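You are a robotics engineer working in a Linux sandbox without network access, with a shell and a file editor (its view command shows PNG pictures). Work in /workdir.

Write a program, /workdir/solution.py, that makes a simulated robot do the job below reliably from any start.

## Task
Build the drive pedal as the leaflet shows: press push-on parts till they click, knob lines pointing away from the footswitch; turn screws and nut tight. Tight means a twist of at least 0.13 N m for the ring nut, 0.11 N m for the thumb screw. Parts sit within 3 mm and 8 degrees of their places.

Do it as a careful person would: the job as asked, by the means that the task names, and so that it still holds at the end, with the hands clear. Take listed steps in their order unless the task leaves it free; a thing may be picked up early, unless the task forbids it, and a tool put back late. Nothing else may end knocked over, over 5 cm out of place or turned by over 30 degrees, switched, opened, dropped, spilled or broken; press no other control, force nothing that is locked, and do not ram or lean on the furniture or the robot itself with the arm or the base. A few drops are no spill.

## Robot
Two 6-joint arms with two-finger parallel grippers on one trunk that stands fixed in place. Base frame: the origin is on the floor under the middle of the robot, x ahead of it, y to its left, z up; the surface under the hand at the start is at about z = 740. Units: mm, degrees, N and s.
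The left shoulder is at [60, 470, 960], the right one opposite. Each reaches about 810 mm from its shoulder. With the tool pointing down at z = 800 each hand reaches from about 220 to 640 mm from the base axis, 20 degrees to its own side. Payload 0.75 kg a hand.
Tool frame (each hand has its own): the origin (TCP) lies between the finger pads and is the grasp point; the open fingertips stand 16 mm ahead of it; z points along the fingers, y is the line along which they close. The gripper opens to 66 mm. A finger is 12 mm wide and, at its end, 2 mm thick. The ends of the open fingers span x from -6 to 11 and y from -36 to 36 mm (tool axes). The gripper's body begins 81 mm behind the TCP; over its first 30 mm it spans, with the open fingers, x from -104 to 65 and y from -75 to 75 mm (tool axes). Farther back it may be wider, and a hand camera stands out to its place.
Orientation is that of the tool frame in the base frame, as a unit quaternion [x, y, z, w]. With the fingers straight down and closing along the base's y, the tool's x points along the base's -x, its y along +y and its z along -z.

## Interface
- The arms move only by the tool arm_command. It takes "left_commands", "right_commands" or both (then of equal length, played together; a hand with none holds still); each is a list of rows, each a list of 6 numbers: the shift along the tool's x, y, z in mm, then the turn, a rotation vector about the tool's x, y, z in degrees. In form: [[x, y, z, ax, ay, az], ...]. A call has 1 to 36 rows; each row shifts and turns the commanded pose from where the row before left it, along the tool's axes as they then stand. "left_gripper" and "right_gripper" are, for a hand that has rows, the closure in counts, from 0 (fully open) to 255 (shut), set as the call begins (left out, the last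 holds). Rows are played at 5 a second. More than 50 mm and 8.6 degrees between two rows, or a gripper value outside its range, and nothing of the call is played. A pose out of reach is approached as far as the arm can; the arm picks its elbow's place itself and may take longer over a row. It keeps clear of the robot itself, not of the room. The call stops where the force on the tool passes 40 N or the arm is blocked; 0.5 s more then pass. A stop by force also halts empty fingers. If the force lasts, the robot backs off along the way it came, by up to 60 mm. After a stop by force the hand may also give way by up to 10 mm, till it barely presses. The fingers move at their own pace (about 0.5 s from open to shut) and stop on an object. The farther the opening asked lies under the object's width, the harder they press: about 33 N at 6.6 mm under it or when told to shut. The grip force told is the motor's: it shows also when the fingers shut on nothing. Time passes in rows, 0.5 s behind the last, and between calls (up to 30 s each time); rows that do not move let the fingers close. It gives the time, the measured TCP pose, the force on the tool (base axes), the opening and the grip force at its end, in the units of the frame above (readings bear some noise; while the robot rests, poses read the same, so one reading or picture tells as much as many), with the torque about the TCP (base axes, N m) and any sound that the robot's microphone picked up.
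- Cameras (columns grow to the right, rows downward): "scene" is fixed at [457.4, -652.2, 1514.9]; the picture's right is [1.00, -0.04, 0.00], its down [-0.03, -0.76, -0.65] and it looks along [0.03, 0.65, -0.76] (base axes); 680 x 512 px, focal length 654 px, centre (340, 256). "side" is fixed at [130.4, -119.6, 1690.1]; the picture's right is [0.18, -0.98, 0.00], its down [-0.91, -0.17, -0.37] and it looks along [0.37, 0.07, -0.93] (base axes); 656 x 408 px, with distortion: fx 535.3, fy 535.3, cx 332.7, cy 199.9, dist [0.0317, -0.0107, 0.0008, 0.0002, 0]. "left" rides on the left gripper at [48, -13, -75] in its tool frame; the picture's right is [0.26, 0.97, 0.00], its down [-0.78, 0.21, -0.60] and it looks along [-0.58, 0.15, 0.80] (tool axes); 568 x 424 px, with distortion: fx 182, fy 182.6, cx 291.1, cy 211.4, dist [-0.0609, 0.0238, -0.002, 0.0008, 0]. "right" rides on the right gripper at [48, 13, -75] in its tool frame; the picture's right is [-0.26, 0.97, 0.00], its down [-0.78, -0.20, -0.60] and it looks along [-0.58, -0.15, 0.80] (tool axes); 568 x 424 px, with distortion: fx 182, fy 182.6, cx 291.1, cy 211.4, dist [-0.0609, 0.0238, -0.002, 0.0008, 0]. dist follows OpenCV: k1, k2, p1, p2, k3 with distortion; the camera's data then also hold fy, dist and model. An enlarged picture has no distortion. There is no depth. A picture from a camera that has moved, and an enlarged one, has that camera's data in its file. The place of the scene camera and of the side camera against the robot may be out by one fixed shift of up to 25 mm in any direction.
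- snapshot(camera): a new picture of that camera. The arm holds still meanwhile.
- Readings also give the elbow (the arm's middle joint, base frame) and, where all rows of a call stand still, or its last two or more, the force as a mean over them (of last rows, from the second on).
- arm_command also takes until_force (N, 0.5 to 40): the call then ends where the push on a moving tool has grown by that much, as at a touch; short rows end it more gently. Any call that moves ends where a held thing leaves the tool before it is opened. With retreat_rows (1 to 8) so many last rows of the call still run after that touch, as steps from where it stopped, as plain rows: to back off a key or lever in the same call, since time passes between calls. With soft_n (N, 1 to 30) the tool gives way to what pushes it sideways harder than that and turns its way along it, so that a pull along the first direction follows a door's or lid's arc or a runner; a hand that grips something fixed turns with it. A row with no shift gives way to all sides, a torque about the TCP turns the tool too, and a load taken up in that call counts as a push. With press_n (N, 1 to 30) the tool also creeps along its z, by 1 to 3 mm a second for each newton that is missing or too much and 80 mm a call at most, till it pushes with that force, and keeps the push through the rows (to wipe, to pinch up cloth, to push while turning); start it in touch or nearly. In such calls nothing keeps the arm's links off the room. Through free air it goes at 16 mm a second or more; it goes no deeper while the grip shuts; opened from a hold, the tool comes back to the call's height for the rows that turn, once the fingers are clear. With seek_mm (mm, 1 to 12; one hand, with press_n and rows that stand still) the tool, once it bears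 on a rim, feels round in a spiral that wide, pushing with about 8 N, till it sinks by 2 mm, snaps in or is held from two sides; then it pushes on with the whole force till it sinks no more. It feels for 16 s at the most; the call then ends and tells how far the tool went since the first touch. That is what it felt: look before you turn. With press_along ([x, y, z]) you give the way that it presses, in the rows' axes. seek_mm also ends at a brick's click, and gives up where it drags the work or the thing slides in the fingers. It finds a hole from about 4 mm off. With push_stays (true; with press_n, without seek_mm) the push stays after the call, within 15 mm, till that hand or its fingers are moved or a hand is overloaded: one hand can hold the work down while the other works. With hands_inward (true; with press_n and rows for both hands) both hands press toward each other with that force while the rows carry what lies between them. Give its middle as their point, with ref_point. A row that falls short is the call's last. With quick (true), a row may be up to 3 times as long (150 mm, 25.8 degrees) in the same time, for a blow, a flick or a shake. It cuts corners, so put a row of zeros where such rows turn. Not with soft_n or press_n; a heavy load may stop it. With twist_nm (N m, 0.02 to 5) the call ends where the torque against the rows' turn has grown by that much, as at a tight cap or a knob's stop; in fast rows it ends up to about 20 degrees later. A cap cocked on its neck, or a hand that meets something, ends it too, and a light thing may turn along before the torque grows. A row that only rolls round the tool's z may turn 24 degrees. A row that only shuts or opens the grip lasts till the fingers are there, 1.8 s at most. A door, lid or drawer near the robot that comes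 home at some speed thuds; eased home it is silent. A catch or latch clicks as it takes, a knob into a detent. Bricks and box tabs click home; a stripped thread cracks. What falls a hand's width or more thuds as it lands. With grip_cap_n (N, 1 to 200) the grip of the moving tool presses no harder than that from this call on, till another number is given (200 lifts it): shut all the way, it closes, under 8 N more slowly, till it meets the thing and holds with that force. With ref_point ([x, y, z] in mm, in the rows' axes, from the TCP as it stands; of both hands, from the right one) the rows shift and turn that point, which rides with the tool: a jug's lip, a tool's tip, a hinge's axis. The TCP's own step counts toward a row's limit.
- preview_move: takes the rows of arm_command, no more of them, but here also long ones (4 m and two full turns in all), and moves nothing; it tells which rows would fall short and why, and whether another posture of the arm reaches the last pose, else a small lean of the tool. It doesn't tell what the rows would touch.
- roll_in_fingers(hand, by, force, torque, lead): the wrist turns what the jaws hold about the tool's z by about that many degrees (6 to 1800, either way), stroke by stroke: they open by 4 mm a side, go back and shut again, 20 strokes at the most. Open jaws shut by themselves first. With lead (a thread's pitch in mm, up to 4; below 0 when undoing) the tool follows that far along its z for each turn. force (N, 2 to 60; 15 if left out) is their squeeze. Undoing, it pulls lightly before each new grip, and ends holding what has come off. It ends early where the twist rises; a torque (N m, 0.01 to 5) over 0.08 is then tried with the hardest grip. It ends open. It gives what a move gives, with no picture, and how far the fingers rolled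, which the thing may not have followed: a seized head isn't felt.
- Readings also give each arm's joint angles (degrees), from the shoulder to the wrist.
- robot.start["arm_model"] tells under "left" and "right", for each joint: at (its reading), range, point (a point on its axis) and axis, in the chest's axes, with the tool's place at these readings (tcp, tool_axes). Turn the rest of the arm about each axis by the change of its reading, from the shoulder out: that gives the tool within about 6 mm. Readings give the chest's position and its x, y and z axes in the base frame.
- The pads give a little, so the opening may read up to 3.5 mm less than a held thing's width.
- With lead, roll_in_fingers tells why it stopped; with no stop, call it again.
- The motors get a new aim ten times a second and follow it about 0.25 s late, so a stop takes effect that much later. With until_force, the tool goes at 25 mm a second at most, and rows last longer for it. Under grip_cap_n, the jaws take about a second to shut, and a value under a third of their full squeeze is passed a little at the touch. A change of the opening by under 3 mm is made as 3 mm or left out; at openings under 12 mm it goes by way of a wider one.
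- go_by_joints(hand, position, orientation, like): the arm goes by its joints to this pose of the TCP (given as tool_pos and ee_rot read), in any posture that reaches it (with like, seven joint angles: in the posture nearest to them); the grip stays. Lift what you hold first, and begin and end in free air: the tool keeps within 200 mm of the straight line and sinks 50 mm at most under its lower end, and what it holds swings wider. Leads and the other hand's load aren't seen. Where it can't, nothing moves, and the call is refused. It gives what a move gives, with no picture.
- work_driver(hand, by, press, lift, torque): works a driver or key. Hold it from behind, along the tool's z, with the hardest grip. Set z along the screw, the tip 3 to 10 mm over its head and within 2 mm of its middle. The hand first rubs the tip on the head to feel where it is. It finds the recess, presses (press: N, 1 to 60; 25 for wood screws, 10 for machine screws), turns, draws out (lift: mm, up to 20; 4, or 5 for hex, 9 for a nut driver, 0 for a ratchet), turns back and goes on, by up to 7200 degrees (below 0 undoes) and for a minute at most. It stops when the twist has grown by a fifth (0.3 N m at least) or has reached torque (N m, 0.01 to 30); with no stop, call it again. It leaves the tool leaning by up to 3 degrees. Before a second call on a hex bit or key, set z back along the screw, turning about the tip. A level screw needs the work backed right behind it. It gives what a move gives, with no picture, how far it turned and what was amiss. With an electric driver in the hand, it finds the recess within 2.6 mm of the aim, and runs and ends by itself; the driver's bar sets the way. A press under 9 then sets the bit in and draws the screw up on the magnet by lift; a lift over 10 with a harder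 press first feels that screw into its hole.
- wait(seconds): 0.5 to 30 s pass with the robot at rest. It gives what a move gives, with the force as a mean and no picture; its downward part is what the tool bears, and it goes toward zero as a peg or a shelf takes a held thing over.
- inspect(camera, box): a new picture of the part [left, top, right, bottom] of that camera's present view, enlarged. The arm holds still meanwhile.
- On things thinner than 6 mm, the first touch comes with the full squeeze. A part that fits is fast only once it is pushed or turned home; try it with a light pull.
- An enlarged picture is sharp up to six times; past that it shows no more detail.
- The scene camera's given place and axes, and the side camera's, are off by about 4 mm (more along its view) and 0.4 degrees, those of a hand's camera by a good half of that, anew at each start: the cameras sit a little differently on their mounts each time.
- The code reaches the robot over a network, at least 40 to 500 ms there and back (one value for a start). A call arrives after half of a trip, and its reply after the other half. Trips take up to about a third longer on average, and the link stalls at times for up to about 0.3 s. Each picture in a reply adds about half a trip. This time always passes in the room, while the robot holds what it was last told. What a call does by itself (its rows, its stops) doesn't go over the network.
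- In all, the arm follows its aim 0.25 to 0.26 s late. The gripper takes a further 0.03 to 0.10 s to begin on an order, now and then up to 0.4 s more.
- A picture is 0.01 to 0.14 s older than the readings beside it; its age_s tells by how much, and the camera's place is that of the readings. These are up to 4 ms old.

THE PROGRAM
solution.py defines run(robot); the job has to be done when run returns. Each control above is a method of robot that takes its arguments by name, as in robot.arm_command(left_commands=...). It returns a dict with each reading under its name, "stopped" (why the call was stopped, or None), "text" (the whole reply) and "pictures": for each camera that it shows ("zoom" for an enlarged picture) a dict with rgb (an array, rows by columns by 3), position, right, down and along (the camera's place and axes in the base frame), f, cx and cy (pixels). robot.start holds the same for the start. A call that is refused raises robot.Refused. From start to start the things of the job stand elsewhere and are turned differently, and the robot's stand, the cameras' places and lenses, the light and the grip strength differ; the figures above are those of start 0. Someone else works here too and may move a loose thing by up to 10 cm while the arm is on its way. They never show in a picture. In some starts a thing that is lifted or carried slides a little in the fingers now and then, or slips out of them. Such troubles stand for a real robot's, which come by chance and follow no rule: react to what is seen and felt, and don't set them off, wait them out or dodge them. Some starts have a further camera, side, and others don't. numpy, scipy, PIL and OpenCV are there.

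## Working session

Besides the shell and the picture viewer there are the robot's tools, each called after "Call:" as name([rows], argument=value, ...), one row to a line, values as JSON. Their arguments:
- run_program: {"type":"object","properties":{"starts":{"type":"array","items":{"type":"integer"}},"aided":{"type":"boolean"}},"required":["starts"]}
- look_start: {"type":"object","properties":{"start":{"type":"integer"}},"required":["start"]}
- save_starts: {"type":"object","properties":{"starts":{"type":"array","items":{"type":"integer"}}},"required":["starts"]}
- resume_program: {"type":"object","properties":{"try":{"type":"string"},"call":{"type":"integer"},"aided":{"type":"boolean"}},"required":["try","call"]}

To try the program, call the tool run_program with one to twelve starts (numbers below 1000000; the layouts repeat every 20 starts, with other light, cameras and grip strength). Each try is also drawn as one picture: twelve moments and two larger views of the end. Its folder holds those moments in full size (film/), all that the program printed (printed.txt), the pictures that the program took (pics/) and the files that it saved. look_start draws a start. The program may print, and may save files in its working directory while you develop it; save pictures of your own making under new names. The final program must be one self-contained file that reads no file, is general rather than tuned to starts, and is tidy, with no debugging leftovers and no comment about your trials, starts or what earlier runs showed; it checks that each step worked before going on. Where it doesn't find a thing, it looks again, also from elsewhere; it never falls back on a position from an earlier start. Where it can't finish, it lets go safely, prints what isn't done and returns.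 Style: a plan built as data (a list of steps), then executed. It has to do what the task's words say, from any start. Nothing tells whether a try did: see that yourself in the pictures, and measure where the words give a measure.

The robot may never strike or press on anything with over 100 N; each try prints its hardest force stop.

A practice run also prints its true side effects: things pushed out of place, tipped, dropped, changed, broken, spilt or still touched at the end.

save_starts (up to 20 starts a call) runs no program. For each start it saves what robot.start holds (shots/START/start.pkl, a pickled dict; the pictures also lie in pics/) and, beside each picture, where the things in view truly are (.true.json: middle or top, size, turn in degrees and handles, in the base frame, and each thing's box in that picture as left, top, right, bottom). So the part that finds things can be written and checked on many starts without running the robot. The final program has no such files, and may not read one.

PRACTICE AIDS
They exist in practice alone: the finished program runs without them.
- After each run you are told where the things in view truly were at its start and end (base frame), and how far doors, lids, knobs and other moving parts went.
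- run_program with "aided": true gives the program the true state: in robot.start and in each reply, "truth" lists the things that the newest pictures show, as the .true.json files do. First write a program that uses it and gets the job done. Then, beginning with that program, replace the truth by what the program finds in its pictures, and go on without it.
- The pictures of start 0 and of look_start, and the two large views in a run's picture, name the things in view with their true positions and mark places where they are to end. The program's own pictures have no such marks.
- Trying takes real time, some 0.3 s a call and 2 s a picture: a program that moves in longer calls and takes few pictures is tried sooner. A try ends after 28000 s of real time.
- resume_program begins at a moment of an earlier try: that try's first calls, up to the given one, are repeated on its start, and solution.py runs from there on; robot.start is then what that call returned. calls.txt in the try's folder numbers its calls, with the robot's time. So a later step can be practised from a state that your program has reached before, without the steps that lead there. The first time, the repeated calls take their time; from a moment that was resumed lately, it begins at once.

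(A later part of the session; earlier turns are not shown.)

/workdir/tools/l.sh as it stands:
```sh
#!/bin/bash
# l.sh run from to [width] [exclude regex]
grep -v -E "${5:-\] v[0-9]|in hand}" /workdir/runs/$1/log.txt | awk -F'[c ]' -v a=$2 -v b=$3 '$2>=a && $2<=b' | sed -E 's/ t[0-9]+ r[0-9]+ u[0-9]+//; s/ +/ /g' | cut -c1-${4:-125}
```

```bash
cd /workdir; cat dev/find.py
```

```text
from motion import *  # DEV


# ---------------------------------------------------------------- telling the parts in a picture

def resting(tilts, step=15):
    """Orientations of a round part, by the tilts of its axis."""
    return [rz(way) @ ry(tilt) for tilt in tilts for way in range(0, 360, step if tilt % 180 else 360)]


def headings(step, *tilts):
    return [rz(way) @ tilt for tilt in (np.eye(3), *tilts) for way in range(0, 360, step)]


# Tests on the logarithms of red and of blue against green, and on the brightness against the whole picture.
COLOURS = {
    'blue': lambda red, blue, light: (blue > 0.26) & (blue - red > 0.48),
    'red': lambda red, blue, light: red > 0.75,
    'orange': lambda red, blue, light: (red > 0.25) & (red < 1.2),
    'yellow': lambda red, blue, light: blue < -0.9,
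    'brass': lambda red, blue, light: (blue < -0.45) & (blue > -1.1) & (red < 0.4),
    'black': lambda red, blue, light: (light < 0.55) & (abs(blue) < 0.4) & (abs(red) < 0.45),
    'grey': lambda red, blue, light: (light > 0.5) & (abs(blue) < 0.3) & (abs(red) < 0.25),
    'white': lambda red, blue, light: (light > 1.0) & (abs(blue) < 0.3) & (abs(red) < 0.25),
    'any': lambda red, blue, light: light > 0}


class Kind:
    """A sort of part: its shape, its colour, its ways to lie, its seats on the mat and what marks its foot."""

    def __init__(self, name, shape, colour, share, rests, count=1, seats=(), wires=False, hole=0.0, band=False):
        self.name, self.shape, self.colour, self.share = name, shape, COLOURS[colour], share
        self.rests, self.count, self.seats, self.wires, self.hole = np.array(rests), count, seats, wires, hole
        self.round, self.skin = not len(shape.blocks), shape.skin(shape.reach / 5) - shape.middle
        self.ends = np.array([shape.low, shape.high]) * (EZ if self.round else 1)
        self.weight, self.marked = 0.8 if colour == 'grey' else 1.0, wires or hole > 0 or band


SLIM, STOUT = resting((90, 65, 115)), resting((0, 90)) + resting((35, 62), 30)
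KINDS = {kind.name: kind for kind in (
    Kind('plate', plate_shape(), 'any', 0, [rz(way) for way in range(-24, 25, 4)], 0),
    Kind('shell', shell_shape(), 'orange', 0.5, headings(5)),
    Kind('board', board_shape(), 'any', 0, headings(8, rx(14), rx(-14), ry(8), ry(-8))),
    Kind('battery', battery_shape(), 'blue', 0.25, headings(10, rx(13), rx(-13), ry(16), ry(-16), ry(36), ry(-36), ry(90)), band=True),
    Kind('transistor', transistor_shape(), 'grey', 0.55, SLIM, 3, RACK_HOLES, wires=True),
    Kind('lamp', lamp_shape(), 'red', 0.45, SLIM, 1, RACK_HOLES, wires=True),
    Kind('yellow capacitor', capacitor_shape(), 'yellow', 0.15, SLIM, 1, RACK_HOLES, wires=True),
    Kind('blue capacitor', capacitor_shape(), 'blue', 0.15, SLIM, 1, RACK_HOLES, wires=True),
    Kind('screw', screw_shape(), 'brass', 0.45, SLIM + resting((180,)), 2, SCREW_HOLES, wires=True),
    Kind('washer', washer_shape(), 'white', 0.45, resting((0,)) + resting((25, 50), 30), 1, PEGS),
    Kind('nut', nut_shape(), 'grey', 0.35, STOUT, 1, PEGS),
    Kind('cap', cap_shape(), 'black', 0.45, STOUT, hole=4.3),
    Kind('knob', knob_shape(), 'white', 0.5, STOUT, 3, hole=3.4))}
SMALL = [kind for kind in KINDS.values() if kind.shape.reach < 40]
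DISC = np.array([(r * math.cos(2.4 * k), r * math.sin(2.4 * k)) for k, r in enumerate(np.sqrt((np.arange(300) + 0.5) / 300))])


def coloured(view, kind, rgb):
    """Which of these values from the view have the kind's colour."""
    red, green, blue = np.moveaxis(rgb + 4.0, -1, 0)
    return kind.colour(np.log(red / green), np.log(blue / green), (red + green + blue) / 3 / view.brightness)


def colour_share(view, kind, pixels):
    return coloured(view, kind, view.rgb.reshape(-1, 3)[view.lookup(pixels)]).mean()


def colour_patches(view, kind, point):
    """The place, if any, at about the height of the point, that is most filled with the kind's colour."""
    shares = cv2.GaussianBlur(coloured(view, kind, view.rgb).astype(np.float32), (0, 0), 8 * view.scale(point))
    _, most, _, pixel = cv2.minMaxLoc(shares)
    return [view.on_level(pixel, point[2])] if kind.share and most > 0.45 else []


def has_colour(view, kind, points):
    """Whether the inside of this outline has the kind's colour."""
    corners = cv2.convexHull(view.project(points).astype(np.float32))[:, 0]
    middle = (corners.min(0) + corners.max(0)) / 2
    inside = middle + (corners - middle)[:, None] * np.sqrt(np.linspace(0.03, 0.88, 10))[:, None]
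    return colour_share(view, kind, inside.reshape(-1, 2)) >= kind.share


def guesses(view, kind, point, radius, count=3):
    """The poses of a kind, about at the point, whose outlines best lie on edges."""
    shape, scale, ray = kind.shape, view.scale(point), unit(point - view.eye)
    middles = point + np.outer((-(kind.rests[:, 2] @ kind.skin.T).min(1) - 5) / min(ray[2], -0.3), ray)
    sketches = np.array([shape.sketch(k) for k in (-ray @ kind.rests @ VIEWPOINTS.T).argmax(1)])
    turned = kind.rests.transpose(0, 2, 1)
    pixels, normals = view.normals((sketches[:, 0] - shape.middle) @ turned + middles[:, None], sketches[:, 1] @ turned)
    stride = max(0.4 * math.sqrt(shape.reach), 1.5 / scale)
    steps = np.arange(-int(radius / stride), int(radius / stride) + 1) * stride * scale
    shifts = grid(steps, steps).astype(np.float32)
    shifts = shifts[np.linalg.norm(shifts, axis=1) <= radius * scale]
    scores = np.array([view.edge_scores(own.astype(np.float32) + shifts[:, None], across, 0.55 * stride * scale).mean(1)
                       for own, across in zip(pixels, normals)])
    found = []
    for k in np.argsort(-scores.max(1)):
        middle = view.on_level(view.project(middles[k]) + shifts[scores[k].argmax()], middles[k, 2])
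        pose = frame(middle - kind.rests[k] @ shape.middle, kind.rests[k])
        if all(np.abs(apply(pose, kind.ends) - apply(other, kind.ends)).max() > 0.3 * shape.reach for other in found):
            found.append(pose)
        if len(found) == count or scores[k].max() < 0.42:
            break
    return found


def level_at(world, x, y):
    """The height of what is known to lie under that place, the small parts left out."""
    return max(TABLE, *[body.pose[2, 3] + body.shape.top_at(*apply(inverse(body.pose), (x, y, body.pose[2, 3]))[:2])
                        for body in world.solids() if body.shape.reach > 40 and body.pose[2, 2] > 0.9])


def ground_at(world, view, pixel, height):
    """Where something so high above its support is, if it is seen at that pixel."""
    for z in np.arange(TABLE + 66, TABLE - 3, -3):
        level = level_at(world, *view.on_level(pixel, z + height)[:2])
        if level > z - 1.5:
            return view.on_level(pixel, (level if level < z + 4 else z) + height)


class Scene:
    """A view, set against what is known: which of its edges are explained, and what the others may be."""

    def __init__(self, world, view):
        self.world, self.view, self.veils = world, view, world.veils(view)
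        self.known = np.zeros((view.height, view.width), np.uint8)
        for body in world.solids(world.room):
            self.explain(body)

    def explain(self, body):
        view = self.view
        points = view.outline(body.shape, body.pose, self.world.veils(view, body), 4000)[0]
        pixels = view.project(points).astype(np.int32)
        for (u, v), point in zip(pixels, points):
            cv2.circle(self.known, (int(u), int(v)), int((0.6 + 0.35 * body.shape.spacing) * view.scale(point)), 1, -1)
        if len(pixels) > 2 and body.shape.reach < 40:
            cv2.fillConvexPoly(self.known, cv2.convexHull(pixels), 1)

    def spots(self, scale):
        """The places where the picture has corners that nothing known explains."""
        thin, angle = self.view.ridges()
        strange = (thin & (self.known == 0)).astype(np.float32)
        size, c, s = [cv2.GaussianBlur(strange * part, (0, 0), 5 * scale)
                      for part in (1, np.cos(2 * DEG * angle, dtype=np.float32), np.sin(2 * DEG * angle, dtype=np.float32))]
        corners = (size - np.hypot(c, s)) * scale * 2 * np.pi * 25
        rows, columns = np.nonzero((corners > 6) & (corners == cv2.dilate(corners, np.ones((int(12 * scale) | 1,) * 2))))
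        spots = [ground_at(self.world, self.view, (columns[k], rows[k]), 5) for k in np.argsort(-corners[rows, columns])]
        return [spot for spot in spots if 230 < spot[0] < 800 and -520 < spot[1] < 340 and self.view.open_to(spot[None], self.veils)[0]]

    def merit(self, kind, pose):
        """How much of the unexplained picture a part at this pose accounts for, in all directions."""
        view, shape = self.view, kind.shape
        whole = len(shape.outline(apply(inverse(pose), view.eye))[0])
        points, tangents = view.outline(shape, pose, self.veils, whole)
        if len(points) < 0.6 * whole or not has_colour(view, kind, points):
            return 0.0
        pixels, normals = view.normals(points, tangents)
        own = self.known.ravel()[view.lookup(pixels)] == 0
        if own.sum() < 0.45 * whole:
            return 0.0
        pixels, normals = pixels[own], normals[own]
        matched = match(np.zeros(len(pixels)), *view.edges_near(pixels, normals, 4), 1.0)[2]
        ways = (normals @ np.array([along(angle)[:2] for angle in range(0, 180, 15)]).T) ** 6
        weakest = (matched @ ways / (ways.sum(0) + 1)).min()
        return (0.5 * matched.mean() + 0.5 * weakest - 0.25) * (own.sum() * shape.spacing / 80) ** 0.4

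    def hypotheses(self, kind, point, radius):
        """Likely poses of a kind near the point, each with its weight: in the seats on the mat, and loose."""
        view, shape = self.view, kind.shape
        middle, scale = view.project(point), view.scale(point)
        least = 0.4 * kind.share * min(1.0, (shape.high - shape.low).min() / 2 / (radius + 4)) ** 2
        if colour_share(view, kind, middle + DISC * (radius + 4) * scale) < least:
            return
        for seat in kind.seats:
            pose = self.world.mat.pose @ frame(seat)
            if norm(view.project(apply(pose, shape.middle)) - middle) < (radius + 6) * scale:
                yield pose, 1.3
        for pose in guesses(view, kind, point, radius):
            height = -(pose[2, :3] @ kind.skin.T).min()
            place = ground_at(self.world, view, view.project(apply(pose, shape.middle)), height)
            weight = (0.6 if place[2] - height > MAT_TOP + 3 else 1.0) * (0.6 if kind.seats is PEGS else 1.0)
            pose = shifted(pose, place - apply(pose, shape.middle))
            yield pose, weight
            if kind.name == 'shell':
                yield flipped(shape, pose), weight

    def recognise(self, kinds, point, radius, wanted=()):
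        """The part near the point that best explains the picture: its merit, kind and pose. None if there is none."""
        best = 0, None
        for kind in kinds:
            shape, size = kind.shape, math.sqrt(kind.shape.reach)
            cover = np.diag(np.square([0.35 * size, 0.35 * size, 2, 22 / size, 22 / size, 22 / size]))
            for pose, weight in self.hypotheses(kind, point, radius + 0.6 * shape.reach * (shape.reach > 20)):
                pivot = apply(pose, shape.middle)
                pose = nudged(pose, fit_outlines(self.view, [(shape, pose, pivot, self.veils)], cover)[0], pivot)
                merit = self.merit(kind, pose)
                if merit > 0 and kind.marked:
                    marks = [foot_marks(self.view, self.veils, kind, end) for end in (pose, flipped(shape, pose))]
                    pose = flipped(shape, pose) if marks[1] > marks[0] and weight <= 1 else pose
                    merit += 0.15 * max(marks) * kind.wires
                merit *= weight * kind.weight
                rank = merit * (1.6 if kind in wanted else 1)
                if merit > 0.08 and rank > best[0]:
                    best = rank, (merit, kind, pose)
        return best[1]


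def flipped(shape, pose):
    """The pose of a part with its body end for end."""
    if len(shape.blocks):
        return pose @ frame((*(shape.blocks[0, :2] + shape.blocks[0, 3:5]), 0), rz(180))
    return pose @ frame((0, 0, shape.rods[shape.rods[:, 2] > 3, 4].max() if shape.low[2] < 0 else shape.rods[0, 4]), rx(180))


def foot_marks(view, veils, kind, pose):
    """From -1 to 1, how clearly the picture shows the foot's wires, hole or copper band where this pose has them."""
    shape, facing = kind.shape, angle_between(pose[:3, 2], pose[:3, 3] - view.eye)
    if not kind.round:
        points = apply(pose, grid(range(-9, 10, 3), (-19, -16, -13), [17.1]))
        points = points[view.open_to(points, veils)]
        return 1 - 2 * colour_share(view, kind, view.project(points)) if len(points) > 5 else 0.0
    if kind.wires:
        points = apply(pose, np.outer(np.linspace(-1.2, -4.4, 13), EZ))
        points = points[view.open_to(points, [*veils, (Shape().core(0, 0, shape.high[0], 0, 11), inverse(pose), 0.3)])]
        if len(points) < 5:
            return 0.0
        aside = np.outer(np.linspace(-3.2, 3.2, 33), unit(np.cross(pose[:3, 2], pose[:3, 3] - view.eye)))
        profile = view.sample(view.project(points[:, None] + aside), 0.7).mean(0)
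        strength = math.sqrt(((2 * profile[3:-3] - profile[6:] - profile[:-6]) ** 2).mean()) / 5
    else:
        spokes = np.array([along(angle) for angle in range(0, 360, 12)])
        if facing > 68 or view.open_to(apply(pose, kind.hole * spokes - 0.5 * EZ), veils).mean() < 0.6:
            return 0.0
        light = view.sample(view.project(apply(pose, spokes[:, None] * (kind.hole + np.linspace(-1.4, 1.4, 9))[:, None])), 1.0)
        strength = np.percentile((light[:, 2:] - light[:, :-2]).mean(2).max(1), 30) / 3
    return float(np.clip(math.log(max(strength, 0.01)), -1, 1))


def knob_line(view, pose):
    """The angle of the dark line on a knob's top, about its axis; None where it does not show."""
    angles = np.arange(360)
    spokes = np.array([along(angle) for angle in angles])[:, None] * np.linspace(2.5, 7, 10)[:, None]
    light = view.sample(view.project(apply(pose, spokes + 17 * EZ)), 1.0).mean(2)
    dark = (np.median(light) - light.mean(1)).clip(0)
    near = np.abs(wrap(angles - dark.argmax())) < 35
    if dark.max() < 0.25 * np.median(light) or dark[~near].max() > 0.6 * dark.max():
        return None
    return dark.argmax() + np.average(wrap(angles - dark.argmax())[near], weights=(dark[near] - 0.3 * dark.max()).clip(0))
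```

```bash
cd /workdir; cat dev/search.py
```

```text
from find import *  # DEV
import devlog  # DEV


# ---------------------------------------------------------------- looking for the parts

TABLE_GRID = [np.array([x, y, MAT_TOP]) for k, y in enumerate(range(-400, 201, 120))
              for x in (330, 450, 570, 690)[::(-1) ** k]]
RINGS = [radius * along(angle) for radius, step in ((0, 360), (95, 60), (190, 30)) for angle in range(0, 360, step)]


class Part(Body):
    """One of the kit's things. Once it is in its seat, it rides on what bears that; it is fast when it is home."""

    def __init__(self, world, kind, pose):
        super().__init__(world, kind.name, None, pose, [0], kind.shape)
        self.kind, self.footing = kind, 0.0
        world.parts.append(self)
        self.lay(pose)

    @property
    def big(self):
        return self.shape.reach > 40

    def lay(self, pose, doubt=(3.5, 7)):
        mat = self.world.mat
        aboard = (np.abs(apply(inverse(mat.pose) @ pose, self.shape.middle)[:2]) < mat.shape.high[:2]).all()
        self.put(mat if aboard else None, pose, doubt)
        self.known, self.misses, self.seat, self.fast, self.lined = True, 0, None, False, False


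def parts_of(world, name):
    return [part for part in world.parts if part.known and part.name == name]


def missing(world, kinds):
    return [kind for kind in kinds if len(parts_of(world, kind.name)) < kind.count]


def arms_for(world, point):
    """The arms on whose side the point lies."""
    return [arm for arm in world.arms if point[1] * np.sign(arm.shoulder[1]) > -130]


def register(world, view, *others):
    """Fits the view to the big things in it, and counts against those that it does not show where they should be."""
    held = [arm.held for arm in world.arms]
    bodies = [world.mat, world.plate] + [part for part in world.parts if part.known and part.big and part not in held + [*others]]
    world.last = ''  # DEV
    devlog.keep(world, view, others) if others else None  # DEV
    shares = world.fit(view, bodies + [*others])
    for body in bodies:
        if body in shares and (shares[body] >= MATCH or shares[body] < 0.28):
            body.misses = 0 if shares[body] >= MATCH else body.misses + 1
    note(world, view, world.last)  # DEV
    return shares


def glance(world, point, distance, radius, arms=None, **wishes):
    view = behold(arms or arms_for(world, point), point, distance, radius, **wishes)
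    register(world, view)
    return view


def lock_on(world, view, bodies, poses, doubt):
    """Tries poses for the first of the bodies, and keeps the one from which most edges match."""
    best = (0, None)
    for pose in poses:
        bodies[0].put(None, pose, doubt)
        sighted = world.sighted(view, bodies)
        if sighted:
            matched, (_, _, step, _) = world.trial(view, sighted)
            merit = np.dot(matched - 0.2, [entry[3] for entry in sighted.values()])
            if merit > best[0]:
                best = merit, shifted(pose, step[:3] * (1, 1, 0))
    bodies[0].put(None, poses[0] if best[1] is None else best[1], doubt)
    shares = world.fit(view, bodies)
    return bodies[0] in shares and sorted(shares.values())[-2:][0] >= MATCH


def find_mat(world):
    """Finds the work mat by the base plate on it, or by the shell once that covers the plate."""
    fitted = [part for part in world.parts if part.seat and part.big]
    kind, expected = KINDS['shell' if any(part.name == 'shell' for part in fitted) else 'plate'], world.mat.pose
    for ring, arm in zip(RINGS, itertools.cycle(world.arms[::-1])):
        point = expected[:3, 3] + ring
        view = behold([arm], point, 310, 250, way=(0.4, -0.3 * np.sign(arm.shoulder[1]), -1))
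        poses = [frame((*pose[:2, 3], MAT_TOP), rz(wrap(heading(pose[:3, 0]), 180)))
                 for pose in guesses(view, kind, point + (12 if kind.name == 'shell' else 5) * EZ, 130, 5)]
        world.plate.attach(world.mat, np.eye(4), [0.7, 0.7, 0.05, 0.05, 0.05, 0.4])
        found = lock_on(world, view, [world.mat, world.plate, *fitted], [expected, *poses], [12, 12, 0.1, 0.02, 0.02, 2.5])
        note(world, view, 'mat ' + world.last)  # DEV
        if found:
            world.mat.misses = world.plate.misses = 0
            return
    raise Trouble('the work mat is not to be seen')


def measure_mat(world):
    """Finds the mat, and looks at it with both hands."""
    for part in world.parts:
        if not part.seat:
            part.loosen([1.5, 0.5])
    find_mat(world)
    for arm in world.arms[::-1]:
        side = np.sign(arm.shoulder[1])
        for y, distance, radius, way in ((20, 310, 260, (0.1, -0.5 * side, -1)), (80, 240, 190, (0.6, 0.1 * side, -1))):
            glance(world, apply(world.mat.pose, (0, side * y, 0)), distance, radius, [arm], way=way)


def find_leaflet(world):
    """Finds the leaflet's stand, so that the hands keep off it."""
    for y in (-170, -260, -80):
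        view = behold(world.arms[1:], np.array([700, y, 780.0]), 260, 200, way=(1, 0.5, -1))
        register(world, view)
        poses = [frame((685, y, TABLE + 1)) for y in range(-120, 121, 20)]
        found = lock_on(world, view, [world.leaflet], poses, [10, 10, 0.5, 0.1, 0.5, 2])
        note(world, view, 'leaflet ' + world.last)  # DEV
        if found:
            return
    raise Trouble('the leaflet is not to be seen')


def spot_big(world, view, kind, point, radius):
    """Whether the one part of this kind is in the view near the point, and still there when seen from other sides."""
    found = Scene(world, view).recognise([kind], point, radius)
    if not found or found[0] < 0.3:
        return False
    part = next((part for part in world.parts if part.kind is kind), None) or Part(world, kind, found[2])
    part.lay(found[2], (4, 4))
    part.footing = 0.0
    return locate(world, part)


def find_big(world, kind, centre):
    """Finds the shell, the circuit board or the battery in wide views, or in closer ones of patches of its colour."""
    for ring in RINGS[:7] + [1.3 * ring for ring in RINGS[7:]]:
        point = np.array([*(centre + 1.2 * ring)[:2].clip((280, -420), (650, 260)), MAT_TOP + 5])
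        view = glance(world, point, 270, 110 + 0.6 * kind.shape.reach)
        if spot_big(world, view, kind, point, 60):
            return
        for patch in colour_patches(view, kind, point):
            with contextlib.suppress(Trouble):
                if spot_big(world, glance(world, patch, 100 + 1.5 * kind.shape.reach, 2 * kind.shape.reach), kind, patch, 15):
                    return
    raise Trouble(f'the {kind.name} is not to be seen')


def scan(world, view):
    """Enters the new parts that a view shows clearly; gives the other strange places, with merit and likely kind."""
    scene, leads, tried = Scene(world, view), [], []
    scale = view.scale(view.on_level((view.width / 2, view.height / 2), MAT_TOP))
    spots = scene.spots(scale)
    while spots:
        tried.append(spots.pop(0))
        merit, kind, pose = scene.recognise(SMALL, tried[-1], 11, missing(world, SMALL)) or (0, None, None)
        place = apply(pose, kind.shape.middle) if kind else tried[-1]
        if any(norm((place - part.middle)[:2]) < 0.6 * part.shape.reach + 1 for part in world.parts if part.known and not part.big):
            continue
        if kind and merit > (0.21 if scale > 5 and missing(world, [kind]) else 0.55):
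            scene.explain(Part(world, kind, pose))
            world.fit(view, world.parts[-1:])
            spots = [spot for spot in scene.spots(scale) if all(norm(spot - other) > 6 for other in tried)]
            note(world, view, f'new {kind.name} {merit:.2f} {place.round()}')  # DEV
        else:
            leads.append((merit - 0.1 * (place[2] > MAT_TOP + 12), kind, place))
    return leads


def follow_leads(world, leads, kinds, least, most):
    """Looks closely at the most promising of the strange places, while parts of these kinds are missing."""
    for _ in range(most):
        lacking = missing(world, kinds)
        leads[:] = [lead for lead in leads if all(norm(lead[2] - part.middle) > 9 for part in world.parts if part.known)]
        leads.sort(key=lambda lead: lead[0] if lead[1] in lacking else 0.2 * min(lead[0], 0.3))
        if not lacking or not leads or (leads[-1][0] if leads[-1][1] in lacking else 0) < least:
            return
        place = leads.pop()[2]
        leads[:] = [lead for lead in leads if norm(lead[2] - place) > 15]
        with contextlib.suppress(Trouble):
            scan(world, glance(world, place, 130, 32))


def review(world, kinds):
    """While parts of these kinds are missing, looks anew at the loose ones, lest one was taken for another."""
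    loose = [part for part in world.parts if part.known and not part.seat and part.shape.reach < 25]
    for part in sorted(loose, key=lambda part: part.kind.count - len(parts_of(world, part.name))):
        with contextlib.suppress(Trouble):
            if missing(world, kinds):
                view = glance(world, part.middle, 130, 32)
                part.known = False
                scan(world, view)
                part.known = all(norm(other.middle - part.middle) > 7 for other in world.parts if other.known)


def survey(world, kinds, points, thorough=False):
    """Looks over these places, and then over the whole table from other sides, till all of the kinds are found."""
    for way, shift in ((-EZ, 0), ((0.5, 0.3, -1), (-50, 60, 0)), ((-0.3, -0.4, -1), (30, -50, 0))):
        leads = []
        for point in points:
            if not thorough and not missing(world, kinds):
                return
            with contextlib.suppress(Trouble):
                leads += scan(world, glance(world, point, 200, 85, way=way))
            follow_leads(world, leads, kinds, 0.2, 0 if thorough else 2)
        follow_leads(world, leads, kinds, -1, 14)
        review(world, kinds)
        points, thorough = [point + shift for point in TABLE_GRID], False
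    if missing(world, kinds):
        raise Trouble(f'a {missing(world, kinds)[0].name} is not to be seen')


def search(world, kind):
    """Finds a missing part, beginning where one of its kind was last."""
    centre = [world.mat.middle, *[part.middle for part in world.parts if part.kind is kind and not part.known]][-1]
    if kind.shape.reach > 25:
        find_big(world, kind, centre)
    else:
        points = [np.array([*(centre + ring)[:2], MAT_TOP]) for ring in RINGS]
        survey(world, [kind], [point for point in points if 240 < point[0] < 740 and -500 < point[1] < 300])


def read_line(view, part):
    """Turns a knob's pose so that its x runs along the line on its top, if the view shows that."""
    if part.name == 'knob' and angle_between(part.pose[:3, 2], view.eye - part.middle) < 65:
        line = knob_line(view, part.pose)
        say('line', line)  # DEV
        if line is not None:
            part.local, part.lined = part.local @ frame(rotation=rz(line)), True


def observe(world, view, part):
    """Fits a part in a close view, and settles which end is its foot. False if it is not there, None if that is unclear."""
    kind, share = part.kind, register(world, view, part).get(part)
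    if share is None or share < MATCH:
        return None if share is None or share > 0.33 else False
    if kind.marked and not part.seat:
        veils = world.veils(view, part)
        for sign, pose in ((1, part.pose), (-1, flipped(part.shape, part.pose))):
            racked = pose[2, 2] > 0.8 and any(norm(apply(world.mat.pose, seat) - pose[:3, 3]) < 6 for seat in kind.seats)
            part.footing += sign * (foot_marks(view, veils, kind, pose) + 3 * racked)
        if part.footing < 0:
            part.local, part.footing = flipped(part.shape, part.local), -part.footing
            part.loosen([0.5, 2])
            world.fit(view, [part])
    read_line(view, part)
    return True


def locate(world, part, arms=None):
    """Measures a loose part from two sides or more. False, and the part is forgotten, if it is not there."""
    kind, ways, good, misses = part.kind, [], 0, 0
    distance, radius = (190, 1.05 * part.shape.reach) if part.big else (125, part.shape.reach + 14)
    part.loosen([1, 3] if kind.round else [1, 1])
    part.lined = False
    for attempt in range(6):
        unsure = kind.marked and part.footing < 1 and not part.seat
        if good >= 2 and not unsure and (part.lined or part.name != 'knob' or part.pose[2, 2] < 0.9):
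            return True
        way = -EZ + part.pose[:3, 2] * (1, 1, 0) * (-1) ** attempt * (unsure and attempt > 0)
        view = behold(arms or arms_for(world, part.middle), part.middle, distance, radius, way=way, unlike=ways[-2:], but=[part])
        ways.append(part.middle - view.eye)
        if observe(world, view, part):
            good += 1
            continue
        part.known = False
        found = Scene(world, view).recognise([kind], part.middle, 14)
        if found and found[0] > 0.15:
            part.lay(found[2])
            part.footing = 0.0
            good = int(bool(observe(world, view, part)))
        else:
            misses += 1
            part.known = misses < 2
            if not part.known:
                return False
    part.known = good >= 2
    return part.known


def get_bearings(world):
    """Calibrates the hands and their cameras on the things themselves, and finds all the parts."""
    for arm in world.arms:
        arm.anchor(arm.postures(rest_pose(arm)))
        arm.grip(30)
        world.fit(arm.look(apply(arm.pose, (0, 0, -14)), 24), arm.fingers)
        arm.grip(FULL_OPENING)
    measure_mat(world)
    world.home = world.mat.pose
    for name, x, y in (('shell', 0, 100), ('board', 0, 186), ('battery', -100, 235)):
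        if missing(world, [KINDS[name]]):
            find_big(world, KINDS[name], apply(world.mat.pose, (x, y, 0)))
    find_leaflet(world)
    survey(world, SMALL, TABLE_GRID, thorough=True)


def make_world(robot):
    world = World()
    world.arms = [Arm(robot, world, side) for side in ('left', 'right')]
    world.mat = Body(world, 'mat', None, frame((520, -60, MAT_TOP)), [0], mat_shape())
    world.plate = Body(world, 'plate', world.mat, np.eye(4), [0], plate_shape())
    world.leaflet = Body(world, 'leaflet', None, frame((670, 0, TABLE)), [0], leaflet_shape())
    return world
```

```bash
cd /workdir; grep -E "STEP|TROUBLE|  ! " runs/049_start100/log.txt | sed -E 's/ t[0-9]+ r[0-9]+ u[0-9]+//; s/ +/ /g' | cut -c1-120 | sed -n 4,32p; a=$(grep "STEP 6 " runs/049_start100/log.txt | grep -oE "c[0-9]+" | head -1 | tr -d c);  b=$(grep "STEP 7 " runs/049_start100/log.txt | grep -oE "c[0-9]+" | head -1 | tr -d c); tools/l.sh 049_start100 $a $b 140 | tail -32
```

```text
[c227] STEP 3 fit the board at (15, 0) on the plate
[c259] STEP 4 fit the transistor at (-1, 0) on the board
[c285] ! arm_command None snap
[c289] STEP 5 fit the transistor at (-1, 18) on the board
[c344] ! arm_command None snap
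[c348] STEP 6 fit the transistor at (-1, -18) on the board
[c376] ! arm_command None snap
[c377] ! arm_command None pop
[c380] STEP 7 fit the lamp at (-26, 0) on the board
[c432] ! arm_command None snap
[c436] STEP 8 fit the yellow capacitor at (-26, -18) on the board
[c470] ! arm_command None snap
[c474] STEP 9 fit the blue capacitor at (-26, 18) on the board
[c516] ! arm_command None snap
[c520] STEP 10 check the battery at (-63, 0) on the plate
[c524] STEP 11 check the board at (15, 0) on the plate
[c528] STEP 12 fit the shell at (0, 0) on the plate
[c561] STEP 13 fit the screw at (90, 0) on the plate
[c785] STEP 14 make room for the near screw
[c828] STEP 15 fit the screw at (-90, 0) on the plate
[c1096] TROUBLE the screw is not home
[c1214] TROUBLE the screw is not home
[c1331] TROUBLE the screw is not home
[c1415] ! arm_command stopped in row 8 (right hand): the force on the tool passed its limit at 49 N (the readings are fr
[c1415] TROUBLE the arm was stopped (stopped in row 8 (right hand): the force on the tool passed its limit at 49 N (the 
[c1502] ! arm_command stopped in row 8 (right hand): the force on the tool passed its limit at 46 N (the readings are fr
[c1502] TROUBLE the arm was stopped (stopped in row 8 (right hand): the force on the tool passed its limit at 46 N (the 
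[c1616] TROUBLE the screw is not home
[c348] sits transistor 0.15 0.49 0.64 True
[c348] SAVED p5 call 348
[c348] STEP 6 fit the transistor at (-1, -18) on the board
[c352] direct transistor 5.06
[c352] take transistor right cost 5.06 z [ 0.87 0. -0.5 ] [ 0.51 -0.1 -0.85] [1.73 0. 5. ] [ 673.37 -283.21 745.63]
[c358] at grip [ 0.56 -0.14 1.01 -0.14 0.15 -0.29] [-0. 0. 0.]
[c359] gap 7.50 9
[c370] lined up [-0.09 -0.13 -0.3 0.22 -0.3 -0.11]
[c371] enter 4.60 3.65 [ 0.74 0.39 3.65 0.16 -0.41 -0.02] F [-8 -3 7] model [-14 -4 17]
[c372] enter 4.60 1.66 [ 0.16 0.05 1.66 -0.07 -0.23 0.14] F [-6 -1 5] model [-10 -4 17]
[c373] sink 3 1.40 [ 0.55 0.01 1.4 0.02 -0.35 0.13] F [-7 -3 10] model [-12 -5 21]
[c374] push 4 [ 0.67 0.09 1.27 0.02 -0.36 0.13] F [-7 -4 12] model [-12 -5 23]
[c375] push 7 [ 0.86 0.22 1.06 -0.07 -0.42 0.18] F [-9 -5 17] model [-10 -5 24]
[c376] ! arm_command None snap
[c376] push 10 [ 1.27 0.54 0.85 -0.17 -0.53 0.19] F [-9 -6 21] model [-8 -4 25]
[c377] ! arm_command None pop
[c377] down (1.0247593068766006e-13, 0.0, 0.00011459665254114654)
[c380] sits transistor 0.35 1.42 0.23 True
[c380] SAVED p6 call 380
[c380] STEP 7 fit the lamp at (-26, 0) on the board
```

```bash
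cd /workdir; ls dev tools; wc -l dev/*.py; cat /tmp/stub045.py
```

```text
dev:
__pycache__
arm.py
arm0.py
build.py
devlog.py
dv.py
find.py
geom.py
grasp.py
kin.py
lab.py
mat.py
models.py
motion.py
off.py
search.py
shape.py
vis.py
world.py

tools:
__pycache__
bench.py
bundle.py
close.py
cols.py
drift.py
ed.py
fing.py
fing2.py
fing3.py
fric.py
geofit.py
handfit.py
ins.py
kinfit.py
l.sh
leaf.py
m2.py
make.py
miss.py
mkset.py
montage.py
ortho.py
partfit.py
plot.py
prep.py
prof.py
raybias.py
replay.py
sheet.py
surv.py
tri.py
truths.py
   286 dev/arm.py
    36 dev/arm0.py
   310 dev/build.py
    94 dev/devlog.py
    18 dev/dv.py
   248 dev/find.py
   111 dev/geom.py
   500 dev/grasp.py
    49 dev/kin.py
    21 dev/lab.py
   120 dev/mat.py
   144 dev/models.py
   159 dev/motion.py
    23 dev/off.py
   303 dev/search.py
   164 dev/shape.py
   203 dev/vis.py
   145 dev/world.py
  2934 total
import sys, os; sys.path.insert(0,'/workdir/dev')
import build as M, devlog
from build import *
def run(robot):
    devlog.STATE.update(limit=9000, patience=25)
    EXP.update(truth=lambda part: '')
    w=make_world(devlog.Counted(robot))
    for n,step in enumerate(PLAN):
        say('STEP',n,step.title)
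        t=carry_out(w,step)
        if t:
            say('GAVE UP',n,t); print('GAVE UP',n,t); break
        devlog.save(w,f'p{n}',vars(M))
    else: print('built; troubles', devlog.STATE.get('troubles',0))
    carry_out(w,CLEAR_HANDS)
```

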